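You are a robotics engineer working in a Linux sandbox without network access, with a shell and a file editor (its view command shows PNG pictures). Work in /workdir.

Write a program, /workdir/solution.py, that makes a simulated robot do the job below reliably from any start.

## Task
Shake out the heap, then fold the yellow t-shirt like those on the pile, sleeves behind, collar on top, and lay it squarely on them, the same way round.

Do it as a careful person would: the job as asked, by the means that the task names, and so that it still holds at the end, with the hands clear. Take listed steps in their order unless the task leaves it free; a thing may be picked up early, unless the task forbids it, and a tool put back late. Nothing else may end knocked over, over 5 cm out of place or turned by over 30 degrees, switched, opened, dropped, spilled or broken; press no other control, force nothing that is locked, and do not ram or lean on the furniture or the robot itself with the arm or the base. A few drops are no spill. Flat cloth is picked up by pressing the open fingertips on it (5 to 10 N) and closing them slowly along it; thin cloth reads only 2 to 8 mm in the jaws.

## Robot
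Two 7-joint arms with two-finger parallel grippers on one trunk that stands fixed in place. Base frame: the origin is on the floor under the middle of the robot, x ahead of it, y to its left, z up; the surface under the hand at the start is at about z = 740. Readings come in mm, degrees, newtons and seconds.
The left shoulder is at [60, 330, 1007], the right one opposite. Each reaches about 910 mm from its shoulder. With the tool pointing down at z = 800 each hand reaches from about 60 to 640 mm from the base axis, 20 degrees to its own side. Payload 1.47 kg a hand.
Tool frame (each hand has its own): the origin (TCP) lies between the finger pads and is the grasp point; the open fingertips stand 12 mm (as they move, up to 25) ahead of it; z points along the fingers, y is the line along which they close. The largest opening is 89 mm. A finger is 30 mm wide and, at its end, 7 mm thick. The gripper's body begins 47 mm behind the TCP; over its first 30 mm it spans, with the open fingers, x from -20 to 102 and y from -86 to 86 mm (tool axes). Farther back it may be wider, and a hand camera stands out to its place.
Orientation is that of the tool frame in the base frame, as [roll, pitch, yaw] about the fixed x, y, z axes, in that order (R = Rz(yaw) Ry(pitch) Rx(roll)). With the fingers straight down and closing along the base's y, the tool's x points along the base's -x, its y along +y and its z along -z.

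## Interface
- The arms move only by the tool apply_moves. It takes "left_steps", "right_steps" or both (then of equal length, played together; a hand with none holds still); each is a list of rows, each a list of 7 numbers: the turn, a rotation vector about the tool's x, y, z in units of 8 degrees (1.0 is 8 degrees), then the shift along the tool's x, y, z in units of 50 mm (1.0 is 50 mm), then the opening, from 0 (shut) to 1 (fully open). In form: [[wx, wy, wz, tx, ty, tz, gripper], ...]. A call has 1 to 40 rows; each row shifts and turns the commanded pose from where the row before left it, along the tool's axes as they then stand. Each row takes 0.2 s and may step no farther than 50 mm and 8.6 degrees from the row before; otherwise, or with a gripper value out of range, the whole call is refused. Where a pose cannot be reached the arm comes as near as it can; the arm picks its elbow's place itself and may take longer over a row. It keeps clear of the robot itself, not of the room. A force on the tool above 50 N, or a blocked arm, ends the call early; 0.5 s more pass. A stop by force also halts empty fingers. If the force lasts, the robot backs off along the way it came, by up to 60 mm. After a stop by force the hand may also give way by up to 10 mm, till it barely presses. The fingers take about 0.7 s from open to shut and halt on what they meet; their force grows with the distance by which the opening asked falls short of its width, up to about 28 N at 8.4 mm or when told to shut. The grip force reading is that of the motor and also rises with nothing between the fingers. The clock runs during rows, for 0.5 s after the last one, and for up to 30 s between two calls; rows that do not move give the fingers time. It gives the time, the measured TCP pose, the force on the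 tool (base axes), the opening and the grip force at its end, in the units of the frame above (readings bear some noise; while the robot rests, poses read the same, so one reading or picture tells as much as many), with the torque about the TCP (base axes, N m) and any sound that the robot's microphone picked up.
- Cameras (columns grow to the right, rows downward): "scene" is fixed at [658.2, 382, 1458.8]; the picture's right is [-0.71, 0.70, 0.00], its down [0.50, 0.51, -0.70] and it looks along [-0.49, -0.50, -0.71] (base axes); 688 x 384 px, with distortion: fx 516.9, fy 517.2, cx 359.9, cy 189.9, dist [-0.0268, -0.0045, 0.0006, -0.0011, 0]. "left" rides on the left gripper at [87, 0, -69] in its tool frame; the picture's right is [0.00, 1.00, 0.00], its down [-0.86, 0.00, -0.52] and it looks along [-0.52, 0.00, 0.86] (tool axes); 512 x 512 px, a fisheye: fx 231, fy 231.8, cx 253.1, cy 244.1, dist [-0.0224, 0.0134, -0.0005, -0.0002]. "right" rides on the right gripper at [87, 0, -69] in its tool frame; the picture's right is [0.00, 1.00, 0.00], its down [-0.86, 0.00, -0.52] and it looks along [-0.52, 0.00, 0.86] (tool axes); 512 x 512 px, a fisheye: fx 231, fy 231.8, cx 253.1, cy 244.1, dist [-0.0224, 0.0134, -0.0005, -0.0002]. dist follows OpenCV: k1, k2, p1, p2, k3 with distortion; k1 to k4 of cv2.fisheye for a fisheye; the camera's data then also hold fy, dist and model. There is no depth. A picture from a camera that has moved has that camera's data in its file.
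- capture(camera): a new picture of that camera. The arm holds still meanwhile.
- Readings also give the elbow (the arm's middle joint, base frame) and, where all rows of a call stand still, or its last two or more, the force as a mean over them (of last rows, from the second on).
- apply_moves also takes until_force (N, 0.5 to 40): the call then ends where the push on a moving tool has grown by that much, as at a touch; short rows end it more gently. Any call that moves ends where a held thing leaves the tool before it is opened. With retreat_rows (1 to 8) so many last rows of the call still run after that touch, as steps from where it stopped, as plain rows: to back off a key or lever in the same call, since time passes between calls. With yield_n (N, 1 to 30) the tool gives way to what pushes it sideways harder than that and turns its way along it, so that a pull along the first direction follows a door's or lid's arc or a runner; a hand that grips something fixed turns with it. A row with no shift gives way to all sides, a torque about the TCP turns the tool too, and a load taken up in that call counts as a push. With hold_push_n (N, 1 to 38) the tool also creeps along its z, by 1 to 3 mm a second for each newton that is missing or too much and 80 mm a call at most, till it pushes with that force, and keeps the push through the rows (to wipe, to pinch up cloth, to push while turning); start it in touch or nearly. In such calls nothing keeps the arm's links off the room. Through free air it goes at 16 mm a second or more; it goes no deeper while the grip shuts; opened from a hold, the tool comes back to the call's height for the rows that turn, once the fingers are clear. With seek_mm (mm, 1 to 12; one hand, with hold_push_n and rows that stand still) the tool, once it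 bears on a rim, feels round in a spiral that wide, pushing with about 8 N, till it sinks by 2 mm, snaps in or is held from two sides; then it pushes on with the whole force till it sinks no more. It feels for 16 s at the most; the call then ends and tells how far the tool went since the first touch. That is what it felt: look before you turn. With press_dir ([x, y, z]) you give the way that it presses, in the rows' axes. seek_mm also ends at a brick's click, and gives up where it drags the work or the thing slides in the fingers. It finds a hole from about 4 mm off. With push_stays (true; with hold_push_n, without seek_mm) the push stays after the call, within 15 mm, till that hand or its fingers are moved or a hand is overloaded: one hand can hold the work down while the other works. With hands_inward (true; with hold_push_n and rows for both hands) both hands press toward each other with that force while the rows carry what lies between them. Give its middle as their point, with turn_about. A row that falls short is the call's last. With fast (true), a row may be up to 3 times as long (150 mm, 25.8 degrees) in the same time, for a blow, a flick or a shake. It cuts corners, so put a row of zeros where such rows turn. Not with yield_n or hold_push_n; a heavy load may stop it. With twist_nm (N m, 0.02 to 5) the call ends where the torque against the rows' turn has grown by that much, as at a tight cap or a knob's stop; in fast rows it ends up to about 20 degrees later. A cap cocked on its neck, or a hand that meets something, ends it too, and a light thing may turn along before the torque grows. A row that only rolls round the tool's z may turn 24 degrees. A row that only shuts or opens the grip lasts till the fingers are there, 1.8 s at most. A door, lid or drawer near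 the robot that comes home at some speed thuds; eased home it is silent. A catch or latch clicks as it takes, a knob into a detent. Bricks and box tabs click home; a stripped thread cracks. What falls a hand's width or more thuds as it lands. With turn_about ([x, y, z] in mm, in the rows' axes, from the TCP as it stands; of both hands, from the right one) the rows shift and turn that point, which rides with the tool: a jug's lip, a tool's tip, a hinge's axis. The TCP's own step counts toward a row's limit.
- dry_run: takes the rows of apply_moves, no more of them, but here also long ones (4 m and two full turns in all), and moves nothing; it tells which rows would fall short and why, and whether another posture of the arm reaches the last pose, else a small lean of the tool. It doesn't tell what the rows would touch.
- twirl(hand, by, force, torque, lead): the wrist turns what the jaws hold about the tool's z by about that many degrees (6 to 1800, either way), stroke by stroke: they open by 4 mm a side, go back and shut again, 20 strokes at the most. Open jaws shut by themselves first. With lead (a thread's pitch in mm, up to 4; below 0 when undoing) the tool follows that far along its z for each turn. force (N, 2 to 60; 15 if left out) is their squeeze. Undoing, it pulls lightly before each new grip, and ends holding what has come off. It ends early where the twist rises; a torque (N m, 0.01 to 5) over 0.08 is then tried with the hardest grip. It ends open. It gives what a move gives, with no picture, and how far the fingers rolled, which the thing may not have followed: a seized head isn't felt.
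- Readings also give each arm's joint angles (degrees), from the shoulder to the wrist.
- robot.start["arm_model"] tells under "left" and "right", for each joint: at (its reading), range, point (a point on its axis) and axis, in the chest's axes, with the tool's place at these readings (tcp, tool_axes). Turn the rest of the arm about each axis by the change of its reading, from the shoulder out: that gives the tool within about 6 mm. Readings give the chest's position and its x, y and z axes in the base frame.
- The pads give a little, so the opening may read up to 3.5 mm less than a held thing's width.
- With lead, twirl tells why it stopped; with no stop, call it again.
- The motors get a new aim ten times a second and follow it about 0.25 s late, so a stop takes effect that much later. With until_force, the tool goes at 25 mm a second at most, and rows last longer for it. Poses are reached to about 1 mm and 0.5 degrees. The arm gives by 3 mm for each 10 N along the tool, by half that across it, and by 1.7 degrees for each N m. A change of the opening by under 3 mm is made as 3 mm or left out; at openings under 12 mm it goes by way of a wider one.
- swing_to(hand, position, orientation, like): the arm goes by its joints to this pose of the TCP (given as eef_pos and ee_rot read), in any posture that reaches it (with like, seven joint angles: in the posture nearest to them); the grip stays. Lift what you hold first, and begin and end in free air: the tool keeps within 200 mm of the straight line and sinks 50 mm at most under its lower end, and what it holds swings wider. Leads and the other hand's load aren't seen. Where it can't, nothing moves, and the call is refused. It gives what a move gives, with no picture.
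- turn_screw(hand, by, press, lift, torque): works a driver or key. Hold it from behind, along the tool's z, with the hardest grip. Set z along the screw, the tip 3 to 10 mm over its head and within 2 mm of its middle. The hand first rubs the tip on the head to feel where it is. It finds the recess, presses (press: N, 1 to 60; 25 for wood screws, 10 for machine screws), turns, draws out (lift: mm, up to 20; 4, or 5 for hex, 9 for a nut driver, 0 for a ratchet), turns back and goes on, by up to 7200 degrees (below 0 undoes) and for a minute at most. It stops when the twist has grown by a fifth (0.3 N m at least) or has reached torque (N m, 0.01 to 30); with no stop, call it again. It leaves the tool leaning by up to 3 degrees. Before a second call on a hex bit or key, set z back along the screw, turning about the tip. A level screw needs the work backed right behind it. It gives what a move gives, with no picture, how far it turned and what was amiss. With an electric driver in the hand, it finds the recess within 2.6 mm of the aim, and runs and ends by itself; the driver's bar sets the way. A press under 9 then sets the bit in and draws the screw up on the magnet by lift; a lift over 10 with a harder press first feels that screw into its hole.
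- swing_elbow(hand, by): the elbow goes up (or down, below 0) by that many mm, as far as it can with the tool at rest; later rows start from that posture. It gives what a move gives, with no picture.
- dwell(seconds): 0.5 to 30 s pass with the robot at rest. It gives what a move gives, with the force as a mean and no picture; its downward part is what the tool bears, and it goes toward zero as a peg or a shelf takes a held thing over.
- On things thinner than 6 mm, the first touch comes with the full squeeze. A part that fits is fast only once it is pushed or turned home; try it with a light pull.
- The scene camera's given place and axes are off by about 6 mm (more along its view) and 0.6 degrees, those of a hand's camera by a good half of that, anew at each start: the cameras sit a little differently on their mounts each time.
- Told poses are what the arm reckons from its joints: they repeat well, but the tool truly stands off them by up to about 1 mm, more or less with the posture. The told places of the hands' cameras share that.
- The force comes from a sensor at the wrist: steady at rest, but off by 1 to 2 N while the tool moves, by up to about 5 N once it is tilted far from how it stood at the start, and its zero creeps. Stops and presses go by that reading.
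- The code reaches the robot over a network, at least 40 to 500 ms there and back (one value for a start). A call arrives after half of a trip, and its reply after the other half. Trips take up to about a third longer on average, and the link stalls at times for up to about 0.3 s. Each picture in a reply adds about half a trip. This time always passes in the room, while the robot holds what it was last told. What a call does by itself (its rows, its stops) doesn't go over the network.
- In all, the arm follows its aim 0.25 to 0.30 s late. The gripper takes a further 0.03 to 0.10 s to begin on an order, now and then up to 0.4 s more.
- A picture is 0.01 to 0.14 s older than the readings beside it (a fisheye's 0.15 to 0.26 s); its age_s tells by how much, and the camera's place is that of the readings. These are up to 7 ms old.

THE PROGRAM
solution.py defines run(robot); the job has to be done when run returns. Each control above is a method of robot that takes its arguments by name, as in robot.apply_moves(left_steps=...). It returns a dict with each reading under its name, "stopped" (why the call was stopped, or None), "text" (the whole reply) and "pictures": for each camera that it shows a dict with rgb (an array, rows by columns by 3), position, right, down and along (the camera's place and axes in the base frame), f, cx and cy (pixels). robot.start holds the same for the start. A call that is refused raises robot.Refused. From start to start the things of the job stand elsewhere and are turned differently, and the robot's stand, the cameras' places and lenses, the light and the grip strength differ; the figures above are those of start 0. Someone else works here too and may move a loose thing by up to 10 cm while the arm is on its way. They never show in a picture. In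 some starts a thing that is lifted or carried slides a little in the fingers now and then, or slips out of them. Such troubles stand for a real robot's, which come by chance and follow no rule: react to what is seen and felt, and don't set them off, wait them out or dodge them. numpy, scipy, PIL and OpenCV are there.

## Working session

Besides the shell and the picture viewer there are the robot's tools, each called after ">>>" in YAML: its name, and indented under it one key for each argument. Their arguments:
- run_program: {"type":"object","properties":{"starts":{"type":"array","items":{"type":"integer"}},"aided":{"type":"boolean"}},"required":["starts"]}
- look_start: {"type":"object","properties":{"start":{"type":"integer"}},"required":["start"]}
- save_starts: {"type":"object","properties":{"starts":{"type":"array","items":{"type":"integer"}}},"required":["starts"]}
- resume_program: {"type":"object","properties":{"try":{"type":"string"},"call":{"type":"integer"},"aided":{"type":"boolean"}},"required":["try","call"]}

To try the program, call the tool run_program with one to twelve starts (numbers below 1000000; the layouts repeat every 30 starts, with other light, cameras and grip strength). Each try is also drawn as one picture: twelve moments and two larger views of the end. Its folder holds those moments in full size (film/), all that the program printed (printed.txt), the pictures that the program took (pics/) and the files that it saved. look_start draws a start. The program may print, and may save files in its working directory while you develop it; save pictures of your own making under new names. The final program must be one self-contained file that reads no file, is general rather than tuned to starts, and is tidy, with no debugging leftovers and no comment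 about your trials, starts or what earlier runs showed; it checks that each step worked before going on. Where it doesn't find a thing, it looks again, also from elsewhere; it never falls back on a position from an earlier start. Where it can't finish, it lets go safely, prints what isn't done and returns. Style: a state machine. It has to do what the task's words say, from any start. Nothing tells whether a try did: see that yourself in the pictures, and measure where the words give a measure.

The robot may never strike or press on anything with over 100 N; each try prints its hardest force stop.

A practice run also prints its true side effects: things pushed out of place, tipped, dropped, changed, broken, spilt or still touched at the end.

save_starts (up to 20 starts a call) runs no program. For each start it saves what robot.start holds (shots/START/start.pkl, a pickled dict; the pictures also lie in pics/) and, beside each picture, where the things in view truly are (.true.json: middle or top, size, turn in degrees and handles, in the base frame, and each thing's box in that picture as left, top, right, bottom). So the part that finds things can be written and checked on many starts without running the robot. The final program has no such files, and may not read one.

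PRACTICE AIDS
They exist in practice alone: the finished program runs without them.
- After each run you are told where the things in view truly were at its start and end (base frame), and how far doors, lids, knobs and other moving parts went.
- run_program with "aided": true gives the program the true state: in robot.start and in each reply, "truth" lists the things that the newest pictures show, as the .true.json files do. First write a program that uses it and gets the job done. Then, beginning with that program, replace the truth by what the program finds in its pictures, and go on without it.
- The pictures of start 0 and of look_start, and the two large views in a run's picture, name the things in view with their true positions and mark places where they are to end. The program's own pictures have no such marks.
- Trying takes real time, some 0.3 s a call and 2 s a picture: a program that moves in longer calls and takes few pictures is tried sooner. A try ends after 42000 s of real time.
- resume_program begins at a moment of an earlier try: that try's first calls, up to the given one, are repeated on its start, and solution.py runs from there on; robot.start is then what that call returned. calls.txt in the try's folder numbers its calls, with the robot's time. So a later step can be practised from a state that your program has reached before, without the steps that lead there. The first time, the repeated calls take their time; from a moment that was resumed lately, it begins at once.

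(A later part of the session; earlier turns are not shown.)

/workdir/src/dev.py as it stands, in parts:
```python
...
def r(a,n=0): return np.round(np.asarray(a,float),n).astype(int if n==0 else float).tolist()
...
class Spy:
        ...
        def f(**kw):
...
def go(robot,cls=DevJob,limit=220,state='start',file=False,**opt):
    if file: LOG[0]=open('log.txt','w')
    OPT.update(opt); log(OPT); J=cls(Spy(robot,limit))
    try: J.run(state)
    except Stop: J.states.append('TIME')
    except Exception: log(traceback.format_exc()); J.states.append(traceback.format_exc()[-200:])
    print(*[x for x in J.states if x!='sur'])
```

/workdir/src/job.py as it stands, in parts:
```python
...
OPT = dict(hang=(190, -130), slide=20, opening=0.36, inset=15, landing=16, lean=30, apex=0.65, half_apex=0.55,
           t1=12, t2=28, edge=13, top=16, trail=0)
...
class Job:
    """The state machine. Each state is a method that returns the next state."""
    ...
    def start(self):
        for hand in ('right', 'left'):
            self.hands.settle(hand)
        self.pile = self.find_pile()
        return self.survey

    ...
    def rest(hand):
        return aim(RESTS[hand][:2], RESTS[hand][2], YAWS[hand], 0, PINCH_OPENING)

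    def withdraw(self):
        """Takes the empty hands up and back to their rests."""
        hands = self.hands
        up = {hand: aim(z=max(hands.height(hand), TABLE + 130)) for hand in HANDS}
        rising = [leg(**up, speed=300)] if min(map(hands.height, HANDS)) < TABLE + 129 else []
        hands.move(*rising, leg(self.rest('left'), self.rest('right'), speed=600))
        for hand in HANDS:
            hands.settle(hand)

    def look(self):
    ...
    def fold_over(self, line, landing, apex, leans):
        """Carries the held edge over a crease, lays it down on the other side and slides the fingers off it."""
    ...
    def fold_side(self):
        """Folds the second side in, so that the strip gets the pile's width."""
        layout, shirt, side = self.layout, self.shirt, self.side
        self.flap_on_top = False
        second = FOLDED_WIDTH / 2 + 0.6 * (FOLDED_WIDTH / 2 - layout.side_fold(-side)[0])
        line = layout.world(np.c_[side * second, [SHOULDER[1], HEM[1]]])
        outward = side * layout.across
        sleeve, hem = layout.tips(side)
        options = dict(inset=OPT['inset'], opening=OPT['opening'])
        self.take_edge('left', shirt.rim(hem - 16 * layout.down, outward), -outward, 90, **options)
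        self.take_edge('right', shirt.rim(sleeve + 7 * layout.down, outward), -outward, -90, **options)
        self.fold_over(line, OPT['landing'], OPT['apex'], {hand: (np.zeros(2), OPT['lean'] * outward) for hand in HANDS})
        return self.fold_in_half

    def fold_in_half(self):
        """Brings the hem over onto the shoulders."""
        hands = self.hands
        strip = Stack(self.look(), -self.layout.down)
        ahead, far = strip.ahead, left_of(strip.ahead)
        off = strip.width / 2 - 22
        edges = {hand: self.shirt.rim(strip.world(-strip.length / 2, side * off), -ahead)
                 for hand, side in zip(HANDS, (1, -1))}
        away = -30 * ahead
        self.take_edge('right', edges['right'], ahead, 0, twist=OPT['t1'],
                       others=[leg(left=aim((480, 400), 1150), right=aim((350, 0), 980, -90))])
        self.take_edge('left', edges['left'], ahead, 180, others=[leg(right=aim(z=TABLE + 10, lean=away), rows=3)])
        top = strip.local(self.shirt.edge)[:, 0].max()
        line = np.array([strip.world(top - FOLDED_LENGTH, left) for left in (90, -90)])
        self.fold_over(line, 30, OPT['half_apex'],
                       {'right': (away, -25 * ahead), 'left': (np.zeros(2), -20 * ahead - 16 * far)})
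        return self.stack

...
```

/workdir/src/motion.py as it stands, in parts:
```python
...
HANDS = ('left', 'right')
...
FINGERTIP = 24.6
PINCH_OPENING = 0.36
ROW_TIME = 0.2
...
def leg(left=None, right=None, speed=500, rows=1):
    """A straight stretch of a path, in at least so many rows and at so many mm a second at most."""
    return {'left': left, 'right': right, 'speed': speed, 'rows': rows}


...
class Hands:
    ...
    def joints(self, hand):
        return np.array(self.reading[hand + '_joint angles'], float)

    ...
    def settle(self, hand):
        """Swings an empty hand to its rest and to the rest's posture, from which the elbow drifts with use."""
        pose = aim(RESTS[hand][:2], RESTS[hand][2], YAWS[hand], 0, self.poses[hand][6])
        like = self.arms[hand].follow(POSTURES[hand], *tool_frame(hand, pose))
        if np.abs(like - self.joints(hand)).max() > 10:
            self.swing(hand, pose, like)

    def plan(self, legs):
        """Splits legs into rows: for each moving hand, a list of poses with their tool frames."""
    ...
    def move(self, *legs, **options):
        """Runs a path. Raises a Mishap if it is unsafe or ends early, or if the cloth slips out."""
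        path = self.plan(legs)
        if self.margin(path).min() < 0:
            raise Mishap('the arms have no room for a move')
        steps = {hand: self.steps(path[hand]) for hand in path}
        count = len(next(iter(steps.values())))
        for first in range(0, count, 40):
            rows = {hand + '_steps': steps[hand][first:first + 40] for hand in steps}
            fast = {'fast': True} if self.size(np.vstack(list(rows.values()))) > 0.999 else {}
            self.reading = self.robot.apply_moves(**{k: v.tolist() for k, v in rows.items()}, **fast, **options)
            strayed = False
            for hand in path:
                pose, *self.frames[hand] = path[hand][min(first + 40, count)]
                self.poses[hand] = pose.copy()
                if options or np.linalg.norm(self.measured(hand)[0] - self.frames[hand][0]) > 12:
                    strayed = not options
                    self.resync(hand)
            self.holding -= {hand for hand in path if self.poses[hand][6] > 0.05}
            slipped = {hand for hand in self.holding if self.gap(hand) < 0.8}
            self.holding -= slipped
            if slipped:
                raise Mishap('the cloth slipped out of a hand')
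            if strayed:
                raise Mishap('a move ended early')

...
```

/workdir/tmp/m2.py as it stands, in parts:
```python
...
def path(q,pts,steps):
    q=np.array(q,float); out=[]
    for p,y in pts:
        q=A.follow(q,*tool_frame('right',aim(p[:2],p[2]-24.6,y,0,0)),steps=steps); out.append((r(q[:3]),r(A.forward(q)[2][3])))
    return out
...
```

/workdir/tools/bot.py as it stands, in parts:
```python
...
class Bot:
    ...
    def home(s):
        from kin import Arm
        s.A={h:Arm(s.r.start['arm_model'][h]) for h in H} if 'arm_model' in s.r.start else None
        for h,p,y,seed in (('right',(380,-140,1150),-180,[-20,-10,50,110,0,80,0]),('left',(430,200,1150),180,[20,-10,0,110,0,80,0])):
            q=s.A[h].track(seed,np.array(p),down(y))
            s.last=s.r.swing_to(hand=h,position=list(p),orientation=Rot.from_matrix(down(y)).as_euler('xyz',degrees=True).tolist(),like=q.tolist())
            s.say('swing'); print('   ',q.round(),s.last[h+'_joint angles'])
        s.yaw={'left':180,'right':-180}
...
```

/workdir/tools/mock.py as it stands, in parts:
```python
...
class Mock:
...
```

```bash
cd /workdir && sed -i "s/self.gap(hand) < 0.8/self.gap(hand) < EMPTY_GAP/g; s/^PINCH_OPENING = 0.36/PINCH_OPENING = 0.36\nEMPTY_GAP = 1.2/" src/motion.py && sed -i "s#heap=R+.*#import glob; heap=sorted(glob.glob(R+'009_start%d/pics/*_left.png'%(s.n%2)))[2]#" tools/mock.py && python tools/mock.py 5 "lax=999,snap=0,limit=400" | cut -c1-170 | sed 's/ F\[0\]//g; s/ g[0-9.]*//g' | grep -v ' sw0\| cap '
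```

```text
{'hang': (190, -130), 'slide': 20, 'opening': 0.36, 'inset': 15, 'landing': 16, 'lean': 30, 'apex': 0.65, 'half_apex': 0.55, 't1': 12, 't2': 28, 'edge': 13, 'top': 16, 't
== start
== survey
4 ap1 t=4.6 l[370,130,1150]|r[420,-200,1125] m[215,98,72]  
   fit 230 area 281 [352, 240, 150] front False [[0, 0, 0, 0], [7, 7, 1, 0]] folds [None, ([105, 181], 117)] side -1 creased False
== shake_out
6 ap1 t=5.6 l[308,77,1150]|r[420,-200,1125] m[183,98,73]  
8 ap11 t=8.6 l[341,441,1175]|r[312,130,771] m[241,98,57]  
9 ap8 t=11.0 l[341,441,1175]|r[312,130,767] m[274,209,66]  
10 ap11 t=14.0 l[341,441,1175]|r[452,179,1290] m[167,158,57]  
11 ap8 t=16.4 l[341,441,1175]|r[452,179,1290] m[181,183,57]  
12 ap16 t=20.4 l[381,230,1035]|r[400,-130,860] m[208,106,39]  
14 ap5 t=22.2 l[468,233,771]|r[400,-130,860] m[246,106,42]  
15 ap8 t=24.6 l[468,233,767]|r[400,-130,860] m[254,106,42]  
16 ap7 t=26.8 l[503,311,1160]|r[457,-71,1160] m[249,99,40]  
17 ap13 t=30.2 l[511,371,1160]|r[449,-131,1160] m[273,103,83]  
18 ap27 t=36.4 l[305,366,787]|r[245,-126,787] m[374,92,9]  
19 ap2 t=37.6 l[305,366,787]|r[245,-126,787] m[375,92,9]  
== survey
20 ap5 t=39.4 l[370,130,1150]|r[420,-200,1125] m[215,62,17]  
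   fit 1016 area 1047 [498, -31, 47] front False [[10, 10, 10, 1], [10, 3, 0, 0]] folds [([257, 67], 128), ([291, -107], 81)] side 1 creased False
== turn_over
23 ap6 t=43.2 l[314,358,771]|r[420,-200,1125] m[270,98,9]  
24 ap8 t=45.6 l[314,358,767]|r[420,-200,1125] m[490,98,9]  
25 ap8 t=48.0 l[314,358,767]|r[534,67,771] m[194,99,69]  
26 ap8 t=50.4 l[314,358,767]|r[534,67,767] m[194,189,72]  
27 ap10 t=53.2 l[516,311,1223]|r[516,-49,1161] m[176,137,11]  
28 ap8 t=54.4 l[516,320,1223]|r[516,-58,1161] m[213,122,67]  
29 ap9 t=57.0 l[516,322,1223]|r[516,-49,1161] m[215,129,66]  
30 ap23 t=62.4 l[255,322,782]|r[276,-49,779] m[203,119,8]  
31 ap2 t=63.6 l[255,322,782]|r[276,-49,779] m[204,128,8]  
== survey
32 ap7 t=65.8 l[370,130,1150]|r[420,-200,1125] m[181,93,18]  
   fit 1055 area 1120 [372, -90, 360] front True [[10, 10, 10, 10], [2, 0, 0, 6]] folds [([234, 141], 47), ([92, 92], 0)] side 1 creased True
== turn_over
35 ap6 t=69.6 l[468,314,771]|r[420,-200,1125] m[261,98,39]  
36 ap8 t=72.0 l[468,314,767]|r[420,-200,1125] m[399,98,39]  
37 ap6 t=74.0 l[468,314,767]|r[468,-49,771] m[137,97,58]  
38 ap8 t=76.4 l[468,314,767]|r[468,-49,767] m[137,145,58]  
39 ap8 t=78.8 l[516,314,1161]|r[516,-49,1161] m[137,122,40]  
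40 ap9 t=81.4 l[516,314,1161]|r[516,-49,1161] m[137,131,66]  
41 ap21 t=86.4 l[279,314,778]|r[276,-49,779] m[137,119,8]  
42 ap2 t=87.6 l[279,314,778]|r[276,-49,779] m[137,129,8]  
== survey
43 ap6 t=89.6 l[370,130,1150]|r[420,-200,1125] m[136,87,18]  
   fit 1055 area 1120 [372, -90, 360] front False [[10, 10, 10, 10], [2, 0, 0, 6]] folds [([234, 141], 47), ([92, 92], 0)] side 1 creased True
== fold_side
45 ap6 t=91.6 l[525,311,771]|r[420,-200,1125] m[259,110,51]  
46 ap8 t=94.0 l[511,311,767]|r[420,-200,1125] m[392,110,48]  
47 ap7 t=96.2 l[511,311,767]|r[608,29,771] m[93,107,64]  
48 ap8 t=98.6 l[511,311,767]|r[594,29,767] m[84,170,64]  
   IK left 1.9895175496076327
   IK left 9.60979750038524
   IK left 3.5531172520375858
49 ap12 t=101.8 l[417,311,777]|r[335,29,777] m[66,144,11]  
   IK left 6.813543267934004
   IK left 4.339474056040841
50 ap4 t=103.4 l[384,310,788]|r[300,29,789] m[84,163,11]  
== fold_in_half
51 ap6 t=105.4 l[370,130,1150]|r[420,-200,1125] m[93,48,9]  
54 ap8 t=109.6 l[480,400,1175]|r[301,315,840] m[147,94,60]  
56 ap2 t=112.6 l[480,400,1175]|r[301,315,771] m[162,331,59]  
57 ap8 t=115.0 l[480,400,1175]|r[301,301,767] m[182,327,59]  
58 ap9 t=117.6 l[443,315,771]|r[301,288,771] m[66,267,34]  
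59 ap8 t=120.0 l[443,301,767]|r[301,288,771] m[58,267,34]  
60 ap15 t=123.8 l[450,-21,792]|r[301,-23,792] m[60,67,15]  
61 ap4 t=125.4 l[450,-56,804]|r[301,-58,804] m[84,32,14]  
== stack
   MARGIN [20, -30, 1]  (2, 18, [64, -445, 1281], [-104, 30, 143, 161, 3, 27, -143]) (10, 'right', [-153, 17, 174, 109, -2, 89, 21])
62 ap10 t=128.2 l[370,130,1150]|r[420,-200,1125] m[20,-30,1]  
66 ap8 t=132.4 l[371,380,1150]|r[446,119,850] m[191,98,66]  
67 ap2 t=133.6 l[371,380,1150]|r[446,119,781] m[204,201,78]  
68 ap8 t=136.0 l[371,380,1150]|r[446,119,777] m[221,208,78]  
69 ap10 t=138.8 l[298,119,781]|r[453,110,782] m[34,136,21]  
70 ap8 t=141.2 l[298,119,777]|r[453,110,782] m[34,136,21]  
71 ap20 t=146.0 l[502,-199,1050]|r[460,-351,1050] m[33,45,24]  
72 ap15 t=149.8 l[283,-137,822]|r[248,-285,821] m[15,48,16]  
73 ap2 t=151.0 l[283,-137,822]|r[248,-285,821] m[15,117,16]  
== inspect
   MARGIN [11, 119, 23] (2, 9, 3, [264, -205, 983, 26], [270, -279, 978, 38])  
74 ap7 t=153.2 l[370,130,1150]|r[420,-200,1125] m[11,119,23]  
   RESULT off [0, 0] turn 0 size [222, 186] pile [222, 186]
sta so to to fs fih sta ins RESULT off [0, 0] turn 0 size [222, 186] pile [222, 186]
```

```bash
cd /workdir && python - <<'E'
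s=open('src/job.py').read()
s=s.replace("""        self.fold_over(line, OPT['landing'], OPT['apex'], {hand: (np.zeros(2), OPT['lean'] * outward) for hand in HANDS})
""","""        leans = {'left': min(OPT['lean'], 16), 'right': OPT['lean']}
        self.fold_over(line, OPT['landing'], OPT['apex'], {hand: (np.zeros(2), leans[hand] * outward) for hand in HANDS})
""")
s=s.replace("""        hands.move(*rising, leg(self.rest('left'), self.rest('right'), speed=600))
        for hand in HANDS:
            hands.settle(hand)
""","""        home = leg(self.rest('left'), self.rest('right'), speed=600)
        if np.any(hands.margin(hands.plan([*rising, home])) < (5, 30, 4)):
            home['right'] = None
        hands.move(*rising, home)
        for hand in HANDS:
            hands.settle(hand)
""")
s=s.replace("{'right': (away, -25 * ahead), 'left'","{'right': (away, -OPT['hl'] * ahead), 'left'").replace("t1=12,","hl=25, t1=12,")
open('src/job.py','w').write(s)
s=open('src/motion.py').read()
s=s.replace("if np.abs(like - self.joints(hand)).max() > 10:","if np.abs(like - self.joints(hand)).max() > 10 or np.linalg.norm(pose[:3] - self.poses[hand][:3]) > 10:")
open('src/motion.py','w').write(s)
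E
cat > tmp/m3.py <<'E'
import sys,io,contextlib,re; sys.path.insert(0,'tools')
from mock import *
class J(DevJob):
    def __init__(s,robot):
        Job.__init__(s,robot); s.spy=robot; s.states=[]; m=s.hands.margin
        def margin(path):
            v=m(path); names=[f.name for f in traceback.extract_stack()]
            if 'move' not in names: return v
            st=[x for x in names if x in('survey','shake_out','turn_over','fold_side','fold_in_half','stack','inspect')][0]
            if 'withdraw' in names: st='w_'+st[:6]
            LG[st]=np.minimum(LG.get(st,1e9),v); return v+1000
        s.hands.margin=margin
    def late(s):
        s.start(); s.layout=type('L',(),dict(down=np.array([0,1.])))(); return s.fold_in_half
for o in eval(sys.argv[1]):
    LG={}; ik=0
    for n in eval(sys.argv[2]):
        with contextlib.redirect_stdout(io.StringIO()) as f: go(Mock(n,o.get('S')),J,limit=400,state=sys.argv[3],snap=0,**o)
        if 'Traceback' in f.getvalue(): print(f.getvalue()[-500:])
        ik=max([ik]+[float(x) for x in re.findall(r'IK \w+ ([\d.]+)',f.getvalue())])
    print(o,str({k:r(v) for k,v in LG.items()}).replace("'",'').replace(', ',','),'ik',round(ik,1),flush=True)
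E
python tmp/m3.py "[dict(t1=t,hl=h,t2=t2) for t,h,t2 in((0,25,15),(12,25,28),(25,25,40),(12,10,5))]" "(2,13,25,27)" late; python tmp/m3.py "[dict(),dict(S=1)]" "(2,27)" start
```

```text
{'t1': 0, 'hl': 25, 't2': 15} {w_fold_i: [215,98,72],fold_in_half: [54,94,-24],w_stack: [74,101,-14],stack: [10,-44,11],w_inspec: [-2,-58,19]} ik 0
{'t1': 12, 'hl': 25, 't2': 28} {w_fold_i: [215,98,72],fold_in_half: [54,13,15],w_stack: [74,-46,15],stack: [10,-44,10],w_inspec: [-2,-58,19]} ik 0
{'t1': 25, 'hl': 25, 't2': 40} {w_fold_i: [215,98,72],fold_in_half: [54,-21,15],w_stack: [74,-95,17],stack: [10,-44,10],w_inspec: [-2,-58,19]} ik 23.5
{'t1': 12, 'hl': 10, 't2': 5} {w_fold_i: [215,98,72],fold_in_half: [36,94,16],w_stack: [13,97,16],stack: [10,-44,11],w_inspec: [-2,-58,19]} ik 0
{} {w_survey: [134,62,17],shake_out: [162,91,8],turn_over: [135,95,8],fold_side: [66,107,11],w_fold_i: [100,46,12],fold_in_half: [54,13,15],w_stack: [74,-46,15],stack: [14,-44,10],w_inspec: [11,-58,19]} ik 0
{'S': 1} {w_survey: [115,62,17],shake_out: [162,91,8],turn_over: [52,91,8],fold_side: [66,106,11],w_fold_i: [100,45,12],fold_in_half: [54,13,15],w_stack: [74,-46,15],stack: [14,-44,10],w_inspec: [11,-58,19]} ik 0
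```

```bash
cd /workdir && ls && cat src/job.py
```

```text
old
pics
runs
shots
solution.py
src
start0
tmp
tools
from collections import namedtuple
import numpy as np
from vision import *
from motion import *

FOLDED_LENGTH, FOLDED_WIDTH = 226.0, 186.0
CREASE = FOLDED_WIDTH / 2 + 3
FOLDING_X = 372.0
OPT = dict(hang=(190, -130), slide=20, opening=0.36, inset=15, landing=16, lean=30, apex=0.65, half_apex=0.55,
           hl=25, t1=12, t2=28, edge=13, top=16, trail=0)

Grip = namedtuple('Grip', 'xy closing')


def yaw_for(closing, preferred):
    """The yaw nearest the preferred one at which the fingers close along a line."""
    return preferred + (heading(closing) - preferred) % 180 - 90


def wrapped(degrees):
    return (degrees + 180) % 360 - 180


def mirrored(point, line):
    """A point's mirror image in the line through two points."""
    normal = left_of(unit(line[1] - line[0]))
    return point - 2 * ((point - line[0]) @ normal) * normal


def in_reach(hand, point):
    return 205 < np.linalg.norm(point - SHOULDERS[hand][:2]) < 700 and point[0] > 200


class Job:
    """The state machine. Each state is a method that returns the next state."""

    def __init__(self, robot):
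        self.hands = Hands(robot)
        self.shirt = self.layout = self.pile = self.side = self.grips = None
        self.creased = self.flap_on_top = False

    def run(self):
        state = self.start
        while state:
            try:
                state = state()
            except Mishap as mishap:
                print(f'{state.__name__}: {mishap}')
                state = self.recover

    def start(self):
        for hand in ('right', 'left'):
            self.hands.settle(hand)
        self.pile = self.find_pile()
        return self.survey

    def recover(self):
        hands = self.hands
        self.flap_on_top = False
        for hand in HANDS:
            hands.resync(hand)
        if hands.holding:
            drop = max(hands.height(hand) for hand in hands.holding) - TABLE - 40
            middle = np.mean([hands.xy(hand) for hand in hands.holding], axis=0)
            hands.move(leg(**{hand: aim(z=hands.height(hand) + 60) for hand in HANDS}))
            idle = {hand: self.rest(hand) for hand in HANDS if hand not in hands.holding}
            if 'left' in idle:
                idle['left'][1] = 400
            if idle:
                hands.move(leg(**idle))
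            shift = np.array([360, 100]) - middle
            hands.move(leg(**{hand: aim(hands.xy(hand) + shift, max(hands.height(hand) - drop - 60, TABLE + 30), lean=0)
                              for hand in hands.holding}, speed=300))
        self.let_go()
        return self.survey

    def let_go(self):
        self.hands.move(leg(aim(grip=0.3), aim(grip=0.3), rows=2))

    @staticmethod
    def rest(hand):
        return aim(RESTS[hand][:2], RESTS[hand][2], YAWS[hand], 0, PINCH_OPENING)

    def withdraw(self):
        """Takes the empty hands up and back to their rests."""
        hands = self.hands
        up = {hand: aim(z=max(hands.height(hand), TABLE + 130)) for hand in HANDS}
        rising = [leg(**up, speed=300)] if min(map(hands.height, HANDS)) < TABLE + 129 else []
        home = leg(self.rest('left'), self.rest('right'), speed=600)
        if np.any(hands.margin(hands.plan([*rising, home])) < (5, 30, 4)):
            home['right'] = None
        hands.move(*rising, home)
        for hand in HANDS:
            hands.settle(hand)

    def look(self):
        self.withdraw()
        self.shirt = View(self.hands.picture('left')).shirt()
        return self.shirt

    def find_pile(self):
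        green = View(self.hands.picture('right'), PILE_TOP - 12).green()
        return Stack(green)

    def pile_edge(self):
        """How far the pile reaches to the left."""
        return max(self.pile.world(end * 115, 110)[1] for end in (1, -1))

    def survey(self):
        """Looks at the shirt and picks the step that suits how it lies."""
        self.layout = Layout.fit(self.look())
        for self.side in (1, -1):
            if self.flap_on_top and self.half_folded():
                return self.fold_side
            self.grips = self.side_grips()
            if self.grips:
                return self.turn_over
        return self.shake_out

    def half_folded(self):
        """Whether the shirt lies flat on its front with the other side folded in."""
        layout, side = self.layout, self.side
        fold = layout.side_fold(-side)
        edges = [(side, NECK, SLEEVE), (side, SLEEVE, CUFF), (side, ARMPIT, HEM), (side, HEM, HEM * (-0.4, 1))]
        return (fold is not None and not layout.shows_front() and min(layout.match(*edge, 12) for edge in edges) > 0.6
                and np.abs(fold[0] - FOLDED_WIDTH / 2).max() < 22 and fold[1] < 12)

    def side_grips(self):
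        """Where the hands can take one side: on its crease where it lies flat, else by a corner."""
        layout, shirt, side = self.layout, self.shirt, self.side
        shoulder = layout.match(side, NECK, SLEEVE, 11) > 0.65 and layout.match(side, SLEEVE, CUFF, 14) > 0.55
        hem = layout.match(side, HEM, HEM * (0, 1), 11) > 0.65 and layout.match(side, ARMPIT, HEM, 16) > 0.55
        if layout.score < 430 or not (shoulder or hem):
            return None

        def on_crease(v, outward):
            return Grip(shirt.rim(layout.world((side * CREASE, v)), outward) - 17 * outward, layout.across)

        def at_corner(uv, radius):
            expected = layout.world(uv * (side, 1))
            tip = shirt.sharpest_corner(lambda point: np.linalg.norm(point - expected) < radius)
            return None if tip is None else Grip(tip + 17 * shirt.inward(tip), shirt.inward(tip))

        self.creased = shoulder and hem
        grips = {'right': on_crease(25, -layout.down) if shoulder else at_corner(SLEEVE, 75),
                 'left': on_crease(HEM[1], layout.down) if self.creased else at_corner(HEM, 45) or at_corner(HEM, 100)}
        if all(grips[hand] and in_reach(hand, grips[hand].xy) for hand in HANDS):
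            between = grips['left'].xy - grips['right'].xy
            if np.linalg.norm(between) > 200 and abs(wrapped(heading(between) - 90)) < 105:
                return grips
        return None

    def shake(self, depth):
        """Legs that shake what the hands hold, twice."""
        hands = self.hands
        strokes = [leg(**{hand: aim(z=hands.height(hand) - down) for hand in hands.holding}, speed=720)
                   for down in (depth, depth, 0, 0)]
        return strokes * 2

    def stretch(self, longest):
        """Parts the hands till the cloth between them is taut. Gives the span for a slight pull."""
        hands = self.hands
        between = hands.xy('left') - hands.xy('right')
        more = max(longest - np.linalg.norm(between), 10) / 2 * unit(between)
        hands.move(leg(aim(hands.xy('left') + more), aim(hands.xy('right') - more), 25), until_force=2.5)
        return np.linalg.norm(hands.xy('left') - hands.xy('right')) - 10

    def shake_out(self):
        """Hangs the shirt from one corner, takes the corner farthest from it, and spreads it between the two."""
        hands, layout, shirt = self.hands, self.layout, self.shirt
        self.flap_on_top = False
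        sleeves = [layout.tips(side)[0] for side in (1, -1) if layout.score > 400
                   and min(layout.match(side, SHOULDER, SLEEVE), layout.match(side, SLEEVE, CUFF)) > 0.6]
        sleeves = [tip for tip in sleeves if tip is not None and in_reach('right', tip)]
        if sleeves:
            tip = sleeves[0]
        else:
            hands.move(leg(left=aim(np.clip(shirt.centre - (87, 0), (280, 20), (480, 250)))))
            shirt = View(hands.picture('left')).shirt()
            tip = shirt.sharpest_corner(lambda point: in_reach('right', point))
        inward = shirt.inward(tip)
        hands.pinch('right', tip + 16 * inward, yaw_for(inward, -150), others=[leg(left=aim((340, 440), 1150))])
        start, end = OPT['hang']
        hands.move(leg(right=aim(z=975), speed=300), leg(right=aim((460, start), 1270, -180, 0), speed=400),
                   leg(right=aim(), rows=2))
        hands.move(*self.shake(100))
        hands.move(leg(right=aim((400, end), 835), speed=220), leg(left=aim((380, 230), 1010)))

        shirt = View(hands.picture('left')).shirt()
        far = shirt.edge[np.argmax(np.linalg.norm(shirt.edge - hands.xy('right'), axis=1))]
        inward = unit(shirt.inward(far) + unit(hands.xy('right') - far))
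        hands.pinch('left', far + 15 * inward, yaw_for(inward, 180))
        middle = np.clip(self.pile_edge() + 255, 95, 120)

        def pair(x, z, span, speed):
            half = span / 2 * toward(83)
            return leg(aim((x, middle) + half, z, 173, 0), aim((x, middle) - half, z, -187, 0), speed)

        span = np.linalg.norm(hands.xy('left') - hands.xy('right')) + 15
        hands.move(leg(aim(z=885), aim(z=885), 300), pair(480, 1135, min(span, 470), 350))
        span = self.stretch(505)
        hands.move(pair(480, 1135, span, 100), *self.shake(85), pair(620, 1075, span, 250), pair(600, 1015, span, 200),
                   pair(355, 805, span, 225), pair(275, 762, span, 150))
        self.let_go()
        return self.survey

    def turn_over(self):
        """Hangs the shirt from one side and draws it onto the table, with that side's flap on top."""
        hands, grips = self.hands, self.grips
        collar = np.array([FOLDING_X, np.clip(self.pile_edge() + 15, -110, -80)])
        flat = {hand: collar + self.layout.local(grips[hand].xy) * (-self.side, 1) for hand in HANDS}
        between = flat['left'] - flat['right']
        turn = wrapped(heading(between) - heading(grips['left'].xy - grips['right'].xy))
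        for hand, preferred in (('left', 130), ('right', -130)):
            hands.pinch(hand, grips[hand].xy, yaw_for(grips[hand].closing, preferred - turn))
        yaws = {hand: hands.yaw(hand) + turn for hand in HANDS}
        down = toward(-np.clip((flat['right'][1] - collar[1] - 45) / 7, 0, 12))
        depth = (collar + SLEEVE - flat['right']) @ down

        def hanging(lift, back, speed):
            """The right hand so high, and so far back from where it would hold the shirt flat."""
            poses = {}
            for hand in HANDS:
                lower = (flat[hand] - flat['right']) @ down * min(1, lift / 250)
                xy = flat[hand] + (back - lower) * down
                poses[hand] = aim((max(xy[0], 250), xy[1]), TABLE + lift - lower, yaws[hand], 0)
            return leg(**poses, speed=speed)

        hands.move(leg(aim(z=TABLE + 150), aim(z=TABLE + 150), 250), hanging(depth + 45, 240, 300))
        if not self.creased:
            rise = hands.height('left') - hands.height('right')
            span = np.hypot(self.stretch(np.linalg.norm(between) + 70) + 3, rise)
            flat['left'] = flat['right'] + span * unit(between)
        hands.move(hanging(depth + 45, 240, 100), *self.shake(45))
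        self.snapshot()
        slide = OPT['slide']
        hands.move(hanging(depth + 35, depth + slide + 15, 200), hanging(depth, depth + slide, 100),
                   hanging(70, 65, 200), hanging(14, 0, 110))
        self.let_go()
        self.flap_on_top = self.creased and self.side == 1
        return self.survey

    def snapshot(self):
        pass

    def take_edge(self, hand, edge, inward, preferred, inset=15, opening=PINCH_OPENING, **options):
        """Pinches an edge: the inner finger stays where it lands and the outer one gathers the edge to it."""
        self.hands.pinch(hand, edge + inset * inward, yaw_for(inward, preferred), shift=40 * opening * inward,
                         opening=opening, **options)

    def fold_over(self, line, landing, apex, leans):
        """Carries the held edge over a crease, lays it down on the other side and slides the fingers off it."""
        hands = self.hands
        starts = {hand: hands.xy(hand) for hand in HANDS}
        ways = {hand: mirrored(starts[hand], line) - starts[hand] for hand in HANDS}
        onward = unit(ways['left'])
        short = 6 + 0.4 * (landing - 6)
        path = []
        for share, rise in ((0.15, 0.5), (0.5, 1), (0.8, 0.5), (1, 0)):
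            path.append(leg(**{hand: aim(starts[hand] + share * (ways[hand] - short * onward),
                                         TABLE + share * landing + rise * apex * np.linalg.norm(ways[hand]) / 2,
                                         lean=leans[hand][0] + share * np.subtract(*leans[hand][::-1]))
                               for hand in HANDS}, speed=160 if rise else 110))
        hands.move(*path)
        self.snapshot()
        hands.move(leg(aim(grip=0.22), aim(grip=0.22)),
                   leg(**{hand: aim(hands.xy(hand) + 35 * onward, TABLE + landing + 12) for hand in HANDS}, speed=70))

    def fold_side(self):
        """Folds the second side in, so that the strip gets the pile's width."""
        layout, shirt, side = self.layout, self.shirt, self.side
        self.flap_on_top = False
        second = FOLDED_WIDTH / 2 + 0.6 * (FOLDED_WIDTH / 2 - layout.side_fold(-side)[0])
        line = layout.world(np.c_[side * second, [SHOULDER[1], HEM[1]]])
        outward = side * layout.across
        sleeve, hem = layout.tips(side)
        options = dict(inset=OPT['inset'], opening=OPT['opening'])
        self.take_edge('left', shirt.rim(hem - 16 * layout.down, outward), -outward, 90, **options)
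        self.take_edge('right', shirt.rim(sleeve + 7 * layout.down, outward), -outward, -90, **options)
        leans = {'left': min(OPT['lean'], 16), 'right': OPT['lean']}
        self.fold_over(line, OPT['landing'], OPT['apex'], {hand: (np.zeros(2), leans[hand] * outward) for hand in HANDS})
        return self.fold_in_half

    def fold_in_half(self):
        """Brings the hem over onto the shoulders."""
        hands = self.hands
        strip = Stack(self.look(), -self.layout.down)
        ahead, far = strip.ahead, left_of(strip.ahead)
        off = strip.width / 2 - 22
        edges = {hand: self.shirt.rim(strip.world(-strip.length / 2, side * off), -ahead)
                 for hand, side in zip(HANDS, (1, -1))}
        away = -30 * ahead
        self.take_edge('right', edges['right'], ahead, 0, twist=OPT['t1'],
                       others=[leg(left=aim((480, 400), 1150), right=aim((350, 0), 980, -90))])
        self.take_edge('left', edges['left'], ahead, 180, others=[leg(right=aim(z=TABLE + 10, lean=away), rows=3)])
        top = strip.local(self.shirt.edge)[:, 0].max()
        line = np.array([strip.world(top - FOLDED_LENGTH, left) for left in (90, -90)])
        self.fold_over(line, 30, OPT['half_apex'],
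                       {'right': (away, -OPT['hl'] * ahead), 'left': (np.zeros(2), -20 * ahead - 16 * far)})
        return self.stack

    def stack(self):
        """Lifts the folded shirt by its fold and draws it onto the pile, collar on top."""
        hands = self.hands
        bundle = Stack(self.look(), -self.layout.down)
        pile = self.pile = self.find_pile()
        ahead, far = bundle.ahead, left_of(bundle.ahead)
        off = bundle.width / 2 - 19
        edges = {hand: self.shirt.rim(bundle.world(-bundle.length / 2, side * off), -ahead)
                 for hand, side in zip(HANDS, (-1, 1))}
        hands.pinch('right', edges['right'] + OPT['edge'] * ahead, yaw_for(ahead, -180), TABLE + 10, twist=OPT['t2'],
                    others=[leg(left=aim((370, 380)))])
        hands.pinch('left', edges['left'] + OPT['edge'] * ahead, yaw_for(ahead, 180), TABLE + 10,
                    others=[leg(right=aim(z=TABLE + 20, lean=-22 * ahead - 18 * far), rows=3)])
        hang = bundle.length - 8
        goals = {hand: pile.world(6 - pile.length / 2, side * off) for hand, side in zip(HANDS, (1, -1))}
        middle, arm = (hands.xy('left') + hands.xy('right')) / 2, (hands.xy('left') - hands.xy('right')) / 2
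        turn = wrapped(heading(pile.ahead) + 90 - heading(arm))
        lifted = {hand: hands.poses[hand].copy() for hand in HANDS}
        lean = np.clip((-385 - goals['right'][1]) * 0.3, -8, 24)
        leans = {'right': -lean * left_of(pile.ahead), 'left': -(lean + 20) * left_of(pile.ahead)}

        def over(back, lift, speed):
            return leg(**{hand: aim(goals[hand] + back * pile.ahead, PILE_TOP + lift, lifted[hand][3] + turn,
                                    leans[hand]) for hand in HANDS}, speed=speed)

        path = [leg(**{hand: aim(hands.xy(hand) + 0.35 * hang * ahead, TABLE + 0.7 * hang) for hand in HANDS}, speed=200)]
        start, goal = middle + 0.6 * hang * ahead, sum(goals.values()) / 2 + (hang + 15) * pile.ahead
        for share in np.linspace(0, 1, 7):
            centre = start + share * (goal - start)
            offset = np.linalg.norm(arm) * toward(heading(arm) + share * turn)
            path.append(leg(**{hand: aim(centre + sign * offset, PILE_TOP + hang + 30, lifted[hand][3] + share * turn,
                                         lifted[hand][4:6] + share * (leans[hand] - lifted[hand][4:6]))
                               for hand, sign in zip(HANDS, (1, -1))}, speed=220))
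        hands.move(*path)
        self.snapshot()
        hands.move(over(hang + OPT['trail'], hang, 100), over(55, 65, 140), over(0, OPT['top'], 80))
        self.let_go()
        return self.inspect

    def inspect(self):
        self.withdraw()
        return None


def run(robot):
    Job(robot).run()
```

```bash
cd /workdir && cat src/motion.py
```

```text
import numpy as np
from scipy.spatial.transform import Rotation
from vision import *

HANDS = ('left', 'right')
SHOULDERS = {'left': np.array([60.0, 330, 1007]), 'right': np.array([60.0, -330, 1007])}
RESTS = {'left': (370, 130, 1125), 'right': (420, -200, 1100)}
POSTURES = {'left': (33, -19, 0, 106, 0, 93, 33), 'right': (1, -18, 15, 109, 5, 89, 15)}
YAWS = {'left': 180, 'right': -180}
WALL = -515.0
FINGERTIP = 24.6
PINCH_OPENING = 0.36
EMPTY_GAP = 1.2
ROW_TIME = 0.2


class Mishap(Exception):
    """A step did not work, so the shirt has to be looked at afresh."""


def aim(xy=None, z=None, yaw=None, lean=None, grip=None):
    """A hand's pose: fingertip place, yaw, lean of the fingers (a level vector, degrees) and opening.

    What is left out stays as it is."""
    parts = [(xy, 2), (z, 1), (yaw, 1), (lean, 2), (grip, 1)]
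    return np.concatenate([np.full(size, np.nan if part is None else part, float) for part, size in parts])


def leg(left=None, right=None, speed=500, rows=1):
    """A straight stretch of a path, in at least so many rows and at so many mm a second at most."""
    return {'left': left, 'right': right, 'speed': speed, 'rows': rows}


def tool_frame(hand, pose):
    """TCP and tool axes for a pose. The fingers lean as far as it takes to keep the arm
    from being stretched out or folded up, and its elbow from swinging out behind."""
    reach = pose[:3] - SHOULDERS[hand]
    outward = unit(reach[:2])
    leans = pose[4:6] + np.array(sorted(np.arange(-70, 80, 0.5), key=abs))[:, None] * outward
    tilts = Rotation.from_rotvec(np.c_[leans[:, 1], -leans[:, 0], np.zeros(len(leans))], degrees=True)
    fingers = tilts.apply([0, 0, -1])
    knuckle = reach - (247 + FINGERTIP) * fingers
    crosswise = knuckle - np.sum(knuckle * fingers, axis=1, keepdims=True) * fingers
    wrist = knuckle - 76 * crosswise / np.maximum(np.linalg.norm(crosswise, axis=1, keepdims=True), 1)
    span = np.linalg.norm(wrist, axis=1)
    forearm = np.linalg.norm(wrist - np.r_[-85 * outward, 285], axis=1)
    excess = np.abs(span - np.clip(span, 172, 625)) + np.maximum(351 - forearm, 0)
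    axes = (tilts[int(np.argmin(excess))] * Rotation.from_euler('z', pose[3], degrees=True)).as_matrix() * (-1, 1, -1)
    return pose[:3] - FINGERTIP * axes[:, 2], axes


class Arm:
    """Kinematics of one arm, and its bulk as a set of balls."""
    HAND_BALLS = np.array([(0, 0, 5, 20), (0, 25, -35, 24), (0, -25, -35, 24), (0, 22, -85, 38), (0, -22, -85, 38),
                           (0, 18, -130, 40), (0, -18, -130, 40), (0, 0, -185, 45), (0, 0, -247, 48),
                           (87, 0, -72, 26), (50, 0, -95, 20)], float)

    def __init__(self, model, chest):
        self.zero, self.limits = np.array(model['at']), np.array(model['range'])
        self.points, self.tcp = np.array(model['point']) + chest, np.array(model['tcp']) + chest
        self.axes = np.array([unit(axis) for axis in model['axis']])
        self.tool = Rotation.from_matrix(np.array(model['tool_axes']).T).as_matrix()

    def forward(self, angles):
        turns = Rotation.from_rotvec(self.axes * (angles - self.zero)[:, None], degrees=True).as_matrix()
        turn, shift, points, axes = np.eye(3), np.zeros(3), [], []
        for point, axis, joint in zip(self.points, self.axes, turns):
            points.append(turn @ point + shift)
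            axes.append(turn @ axis)
            shift = shift + turn @ (point - joint @ point)
            turn = turn @ joint
        return turn @ self.tcp + shift, turn @ self.tool, np.array(points), np.array(axes)

    def follow(self, angles, tcp, tool):
        """The joint angles after moving the tool straight to a pose by the least joint motion."""
        angles = np.array(angles, float)
        steps = 1 + int(np.linalg.norm(tcp - self.forward(angles)[0]) / 12)
        for remaining in [*range(steps, 0, -1), 1]:
            at, turned, points, axes = self.forward(angles)
            rates = np.vstack([np.cross(axes, at - points).T / 1000, axes.T])
            error = np.r_[(tcp - at) / 1000, Rotation.from_matrix(tool @ turned.T).as_rotvec()] / remaining
            angles += np.degrees(rates.T @ np.linalg.solve(rates @ rates.T + 1e-4 * np.eye(6), error))
        return angles

    def twisted(self, angles, twist):
        """The posture for the same tool pose in which the upper arm is twisted by so much."""
        tcp, tool = self.forward(angles)[:2]
        angles = np.array(angles, float)
        for _ in range(60):
            angles[2] += np.clip(twist - angles[2], -8, 8)
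            angles = self.follow(angles, tcp, tool)
            if abs(twist - angles[2]) < 1:
                break
        return angles

    def balls(self, angles):
        tcp, tool, points, axes = self.forward(angles)
        hand = np.c_[tcp + self.HAND_BALLS[:, :3] @ tool.T, self.HAND_BALLS[:, 3]]
        back = axes[4] * np.sign(axes[4] @ (points[3] - points[4]))
        forearm = np.c_[points[4] + np.arange(0, 350, 55)[:, None] * back, np.full(7, 50)]
        return np.vstack([hand, forearm, np.r_[points[3], 75]])


class Hands:
    """Moves both hands along paths, keeping track of their poses and of what they hold."""

    def __init__(self, robot):
        self.robot, self.reading = robot, robot.start
        chest = np.array(robot.start.get('chest position', (0, 0, 1007)))
        self.arms = {hand: Arm(robot.start['arm_model'][hand], chest) for hand in HANDS}
        self.poses = {hand: aim(0, 0, YAWS[hand], 0, 1) for hand in HANDS}
        self.frames, self.holding = {}, set()
        for hand in HANDS:
            self.resync(hand)

    def xy(self, hand):
        return self.poses[hand][:2].copy()

    def height(self, hand):
        return self.poses[hand][2]

    def yaw(self, hand):
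        return self.poses[hand][3]

    def gap(self, hand):
        return self.reading[hand + '_finger_gap']

    def joints(self, hand):
        return np.array(self.reading[hand + '_joint angles'], float)

    def measured(self, hand):
        axes = Rotation.from_euler('xyz', self.reading[hand + '_ee_rot'], degrees=True).as_matrix()
        return np.array(self.reading[hand + '_eef_pos'], float), axes

    def resync(self, hand):
        """Takes the hand's pose from the readings."""
        tcp, axes = self.frames[hand] = self.measured(hand)
        lean = unit(axes[:2, 2]) * np.degrees(np.arccos(np.clip(-axes[2, 2], -1, 1)))
        upright = Rotation.from_rotvec([-lean[1], lean[0], 0], degrees=True).as_matrix() @ axes
        yaw = self.yaw(hand) + (heading(-upright[:, 0]) - self.yaw(hand) + 180) % 360 - 180
        self.poses[hand][:6] = np.r_[tcp + FINGERTIP * axes[:, 2], yaw, lean]

    def swing(self, hand, pose, like):
        tcp, axes = tool_frame(hand, pose)
        self.reading = self.robot.swing_to(hand=hand, position=tcp.tolist(), like=like.tolist(),
                                           orientation=Rotation.from_matrix(axes).as_euler('xyz', True).tolist())
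        self.poses[hand] = pose
        self.resync(hand)

    def settle(self, hand):
        """Swings an empty hand to its rest and to the rest's posture, from which the elbow drifts with use."""
        pose = aim(RESTS[hand][:2], RESTS[hand][2], YAWS[hand], 0, self.poses[hand][6])
        like = self.arms[hand].follow(POSTURES[hand], *tool_frame(hand, pose))
        if np.abs(like - self.joints(hand)).max() > 10 or np.linalg.norm(pose[:3] - self.poses[hand][:3]) > 10:
            self.swing(hand, pose, like)

    def plan(self, legs):
        """Splits legs into rows: for each moving hand, a list of poses with their tool frames."""
        movers = [hand for hand in HANDS if any(stretch[hand] is not None for stretch in legs)]
        path = {hand: [(self.poses[hand], *self.frames[hand])] for hand in movers}
        for stretch in legs:
            starts = {hand: path[hand][-1][0] for hand in movers}
            shifts = {hand: np.zeros(7) if stretch[hand] is None else np.nan_to_num(stretch[hand] - starts[hand])
                      for hand in movers}
            longest = max(np.linalg.norm(shift[:3]) for shift in shifts.values())
            rows = max(stretch['rows'], int(np.ceil(longest / (stretch['speed'] * ROW_TIME) - 0.01)))
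            for rows in range(rows, rows + 30):
                added = {hand: [(pose, *tool_frame(hand, pose)) for pose in
                                starts[hand] + np.arange(1, rows + 1)[:, None] / rows * shifts[hand]]
                         for hand in movers}
                steps = np.vstack([self.steps(path[hand][-1:] + added[hand]) for hand in movers])
                if self.size(steps) < 2.9 and all(abs(shift[3]) < 24 * rows for shift in shifts.values()):
                    break
            for hand in movers:
                path[hand] += added[hand]
        return path

    @staticmethod
    def steps(path):
        return np.array([np.r_[Rotation.from_matrix(axes.T @ turned).as_rotvec(degrees=True) / 8,
                               axes.T @ (to - at) / 50, np.clip(pose[6], 0, 1)]
                         for (_, at, axes), (pose, to, turned) in zip(path, path[1:])])

    @staticmethod
    def size(steps):
        """The longest row, as a multiple of what a plain row may be."""
        return max(np.linalg.norm(steps[:, :3], axis=1).max() / 1.07, np.linalg.norm(steps[:, 3:6], axis=1).max())

    def margin(self, path):
        """The least room along a path, between the arms, to the wall and to the joints' limits."""
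        angles, least = {hand: self.joints(hand) for hand in HANDS}, []
        for row in range(1, len(next(iter(path.values())))):
            for hand in path:
                angles[hand] = self.arms[hand].follow(angles[hand], *path[hand][row][1:])
            left, right = (self.arms[hand].balls(angles[hand]) for hand in HANDS)
            apart = np.linalg.norm(left[:, None, :3] - right[:, :3], axis=2) - left[:, None, 3] - right[:, 3]
            wall = min(np.min(right[:, 1] - right[:, 3]), right[-1, 1] - 100) - WALL
            joints = min(np.min((angles[hand] - self.arms[hand].limits.T) * [[1], [-1]]) for hand in path)
            least.append((apart.min(), wall, joints))
        return np.min(least, axis=0)

    def move(self, *legs, **options):
        """Runs a path. Raises a Mishap if it is unsafe or ends early, or if the cloth slips out."""
        path = self.plan(legs)
        if self.margin(path).min() < 0:
            raise Mishap('the arms have no room for a move')
        steps = {hand: self.steps(path[hand]) for hand in path}
        count = len(next(iter(steps.values())))
        for first in range(0, count, 40):
            rows = {hand + '_steps': steps[hand][first:first + 40] for hand in steps}
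            fast = {'fast': True} if self.size(np.vstack(list(rows.values()))) > 0.999 else {}
            self.reading = self.robot.apply_moves(**{k: v.tolist() for k, v in rows.items()}, **fast, **options)
            strayed = False
            for hand in path:
                pose, *self.frames[hand] = path[hand][min(first + 40, count)]
                self.poses[hand] = pose.copy()
                if options or np.linalg.norm(self.measured(hand)[0] - self.frames[hand][0]) > 12:
                    strayed = not options
                    self.resync(hand)
            self.holding -= {hand for hand in path if self.poses[hand][6] > 0.05}
            slipped = {hand for hand in self.holding if self.gap(hand) < EMPTY_GAP}
            self.holding -= slipped
            if slipped:
                raise Mishap('the cloth slipped out of a hand')
            if strayed:
                raise Mishap('a move ended early')

    def pinch(self, hand, xy, yaw, floor=TABLE, shift=(0, 0), others=(), twist=None, opening=PINCH_OPENING):
        """Presses the fingertips on the cloth, after the other legs given, and closes them along it."""
        legs = [*others, leg(**{hand: aim(xy, floor + 75, yaw, 0, opening)})]
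        if twist is not None:
            self.move(*legs)
            legs = []
            if abs(self.joints(hand)[2] - twist) > 8:
                self.swing(hand, self.poses[hand], self.arms[hand].twisted(self.joints(hand), twist))
        self.move(*legs, leg(**{hand: aim(xy, floor + 6, yaw, 0)}, speed=200))
        self.move(leg(**{hand: aim()}, rows=3), leg(**{hand: aim(np.add(xy, shift), grip=0)}, rows=5), hold_push_n=7)
        if self.gap(hand) < EMPTY_GAP:
            raise Mishap('a pinch took no cloth')
        self.holding.add(hand)

    def picture(self, hand):
        return self.robot.capture(camera=hand)['pictures'][hand]
```

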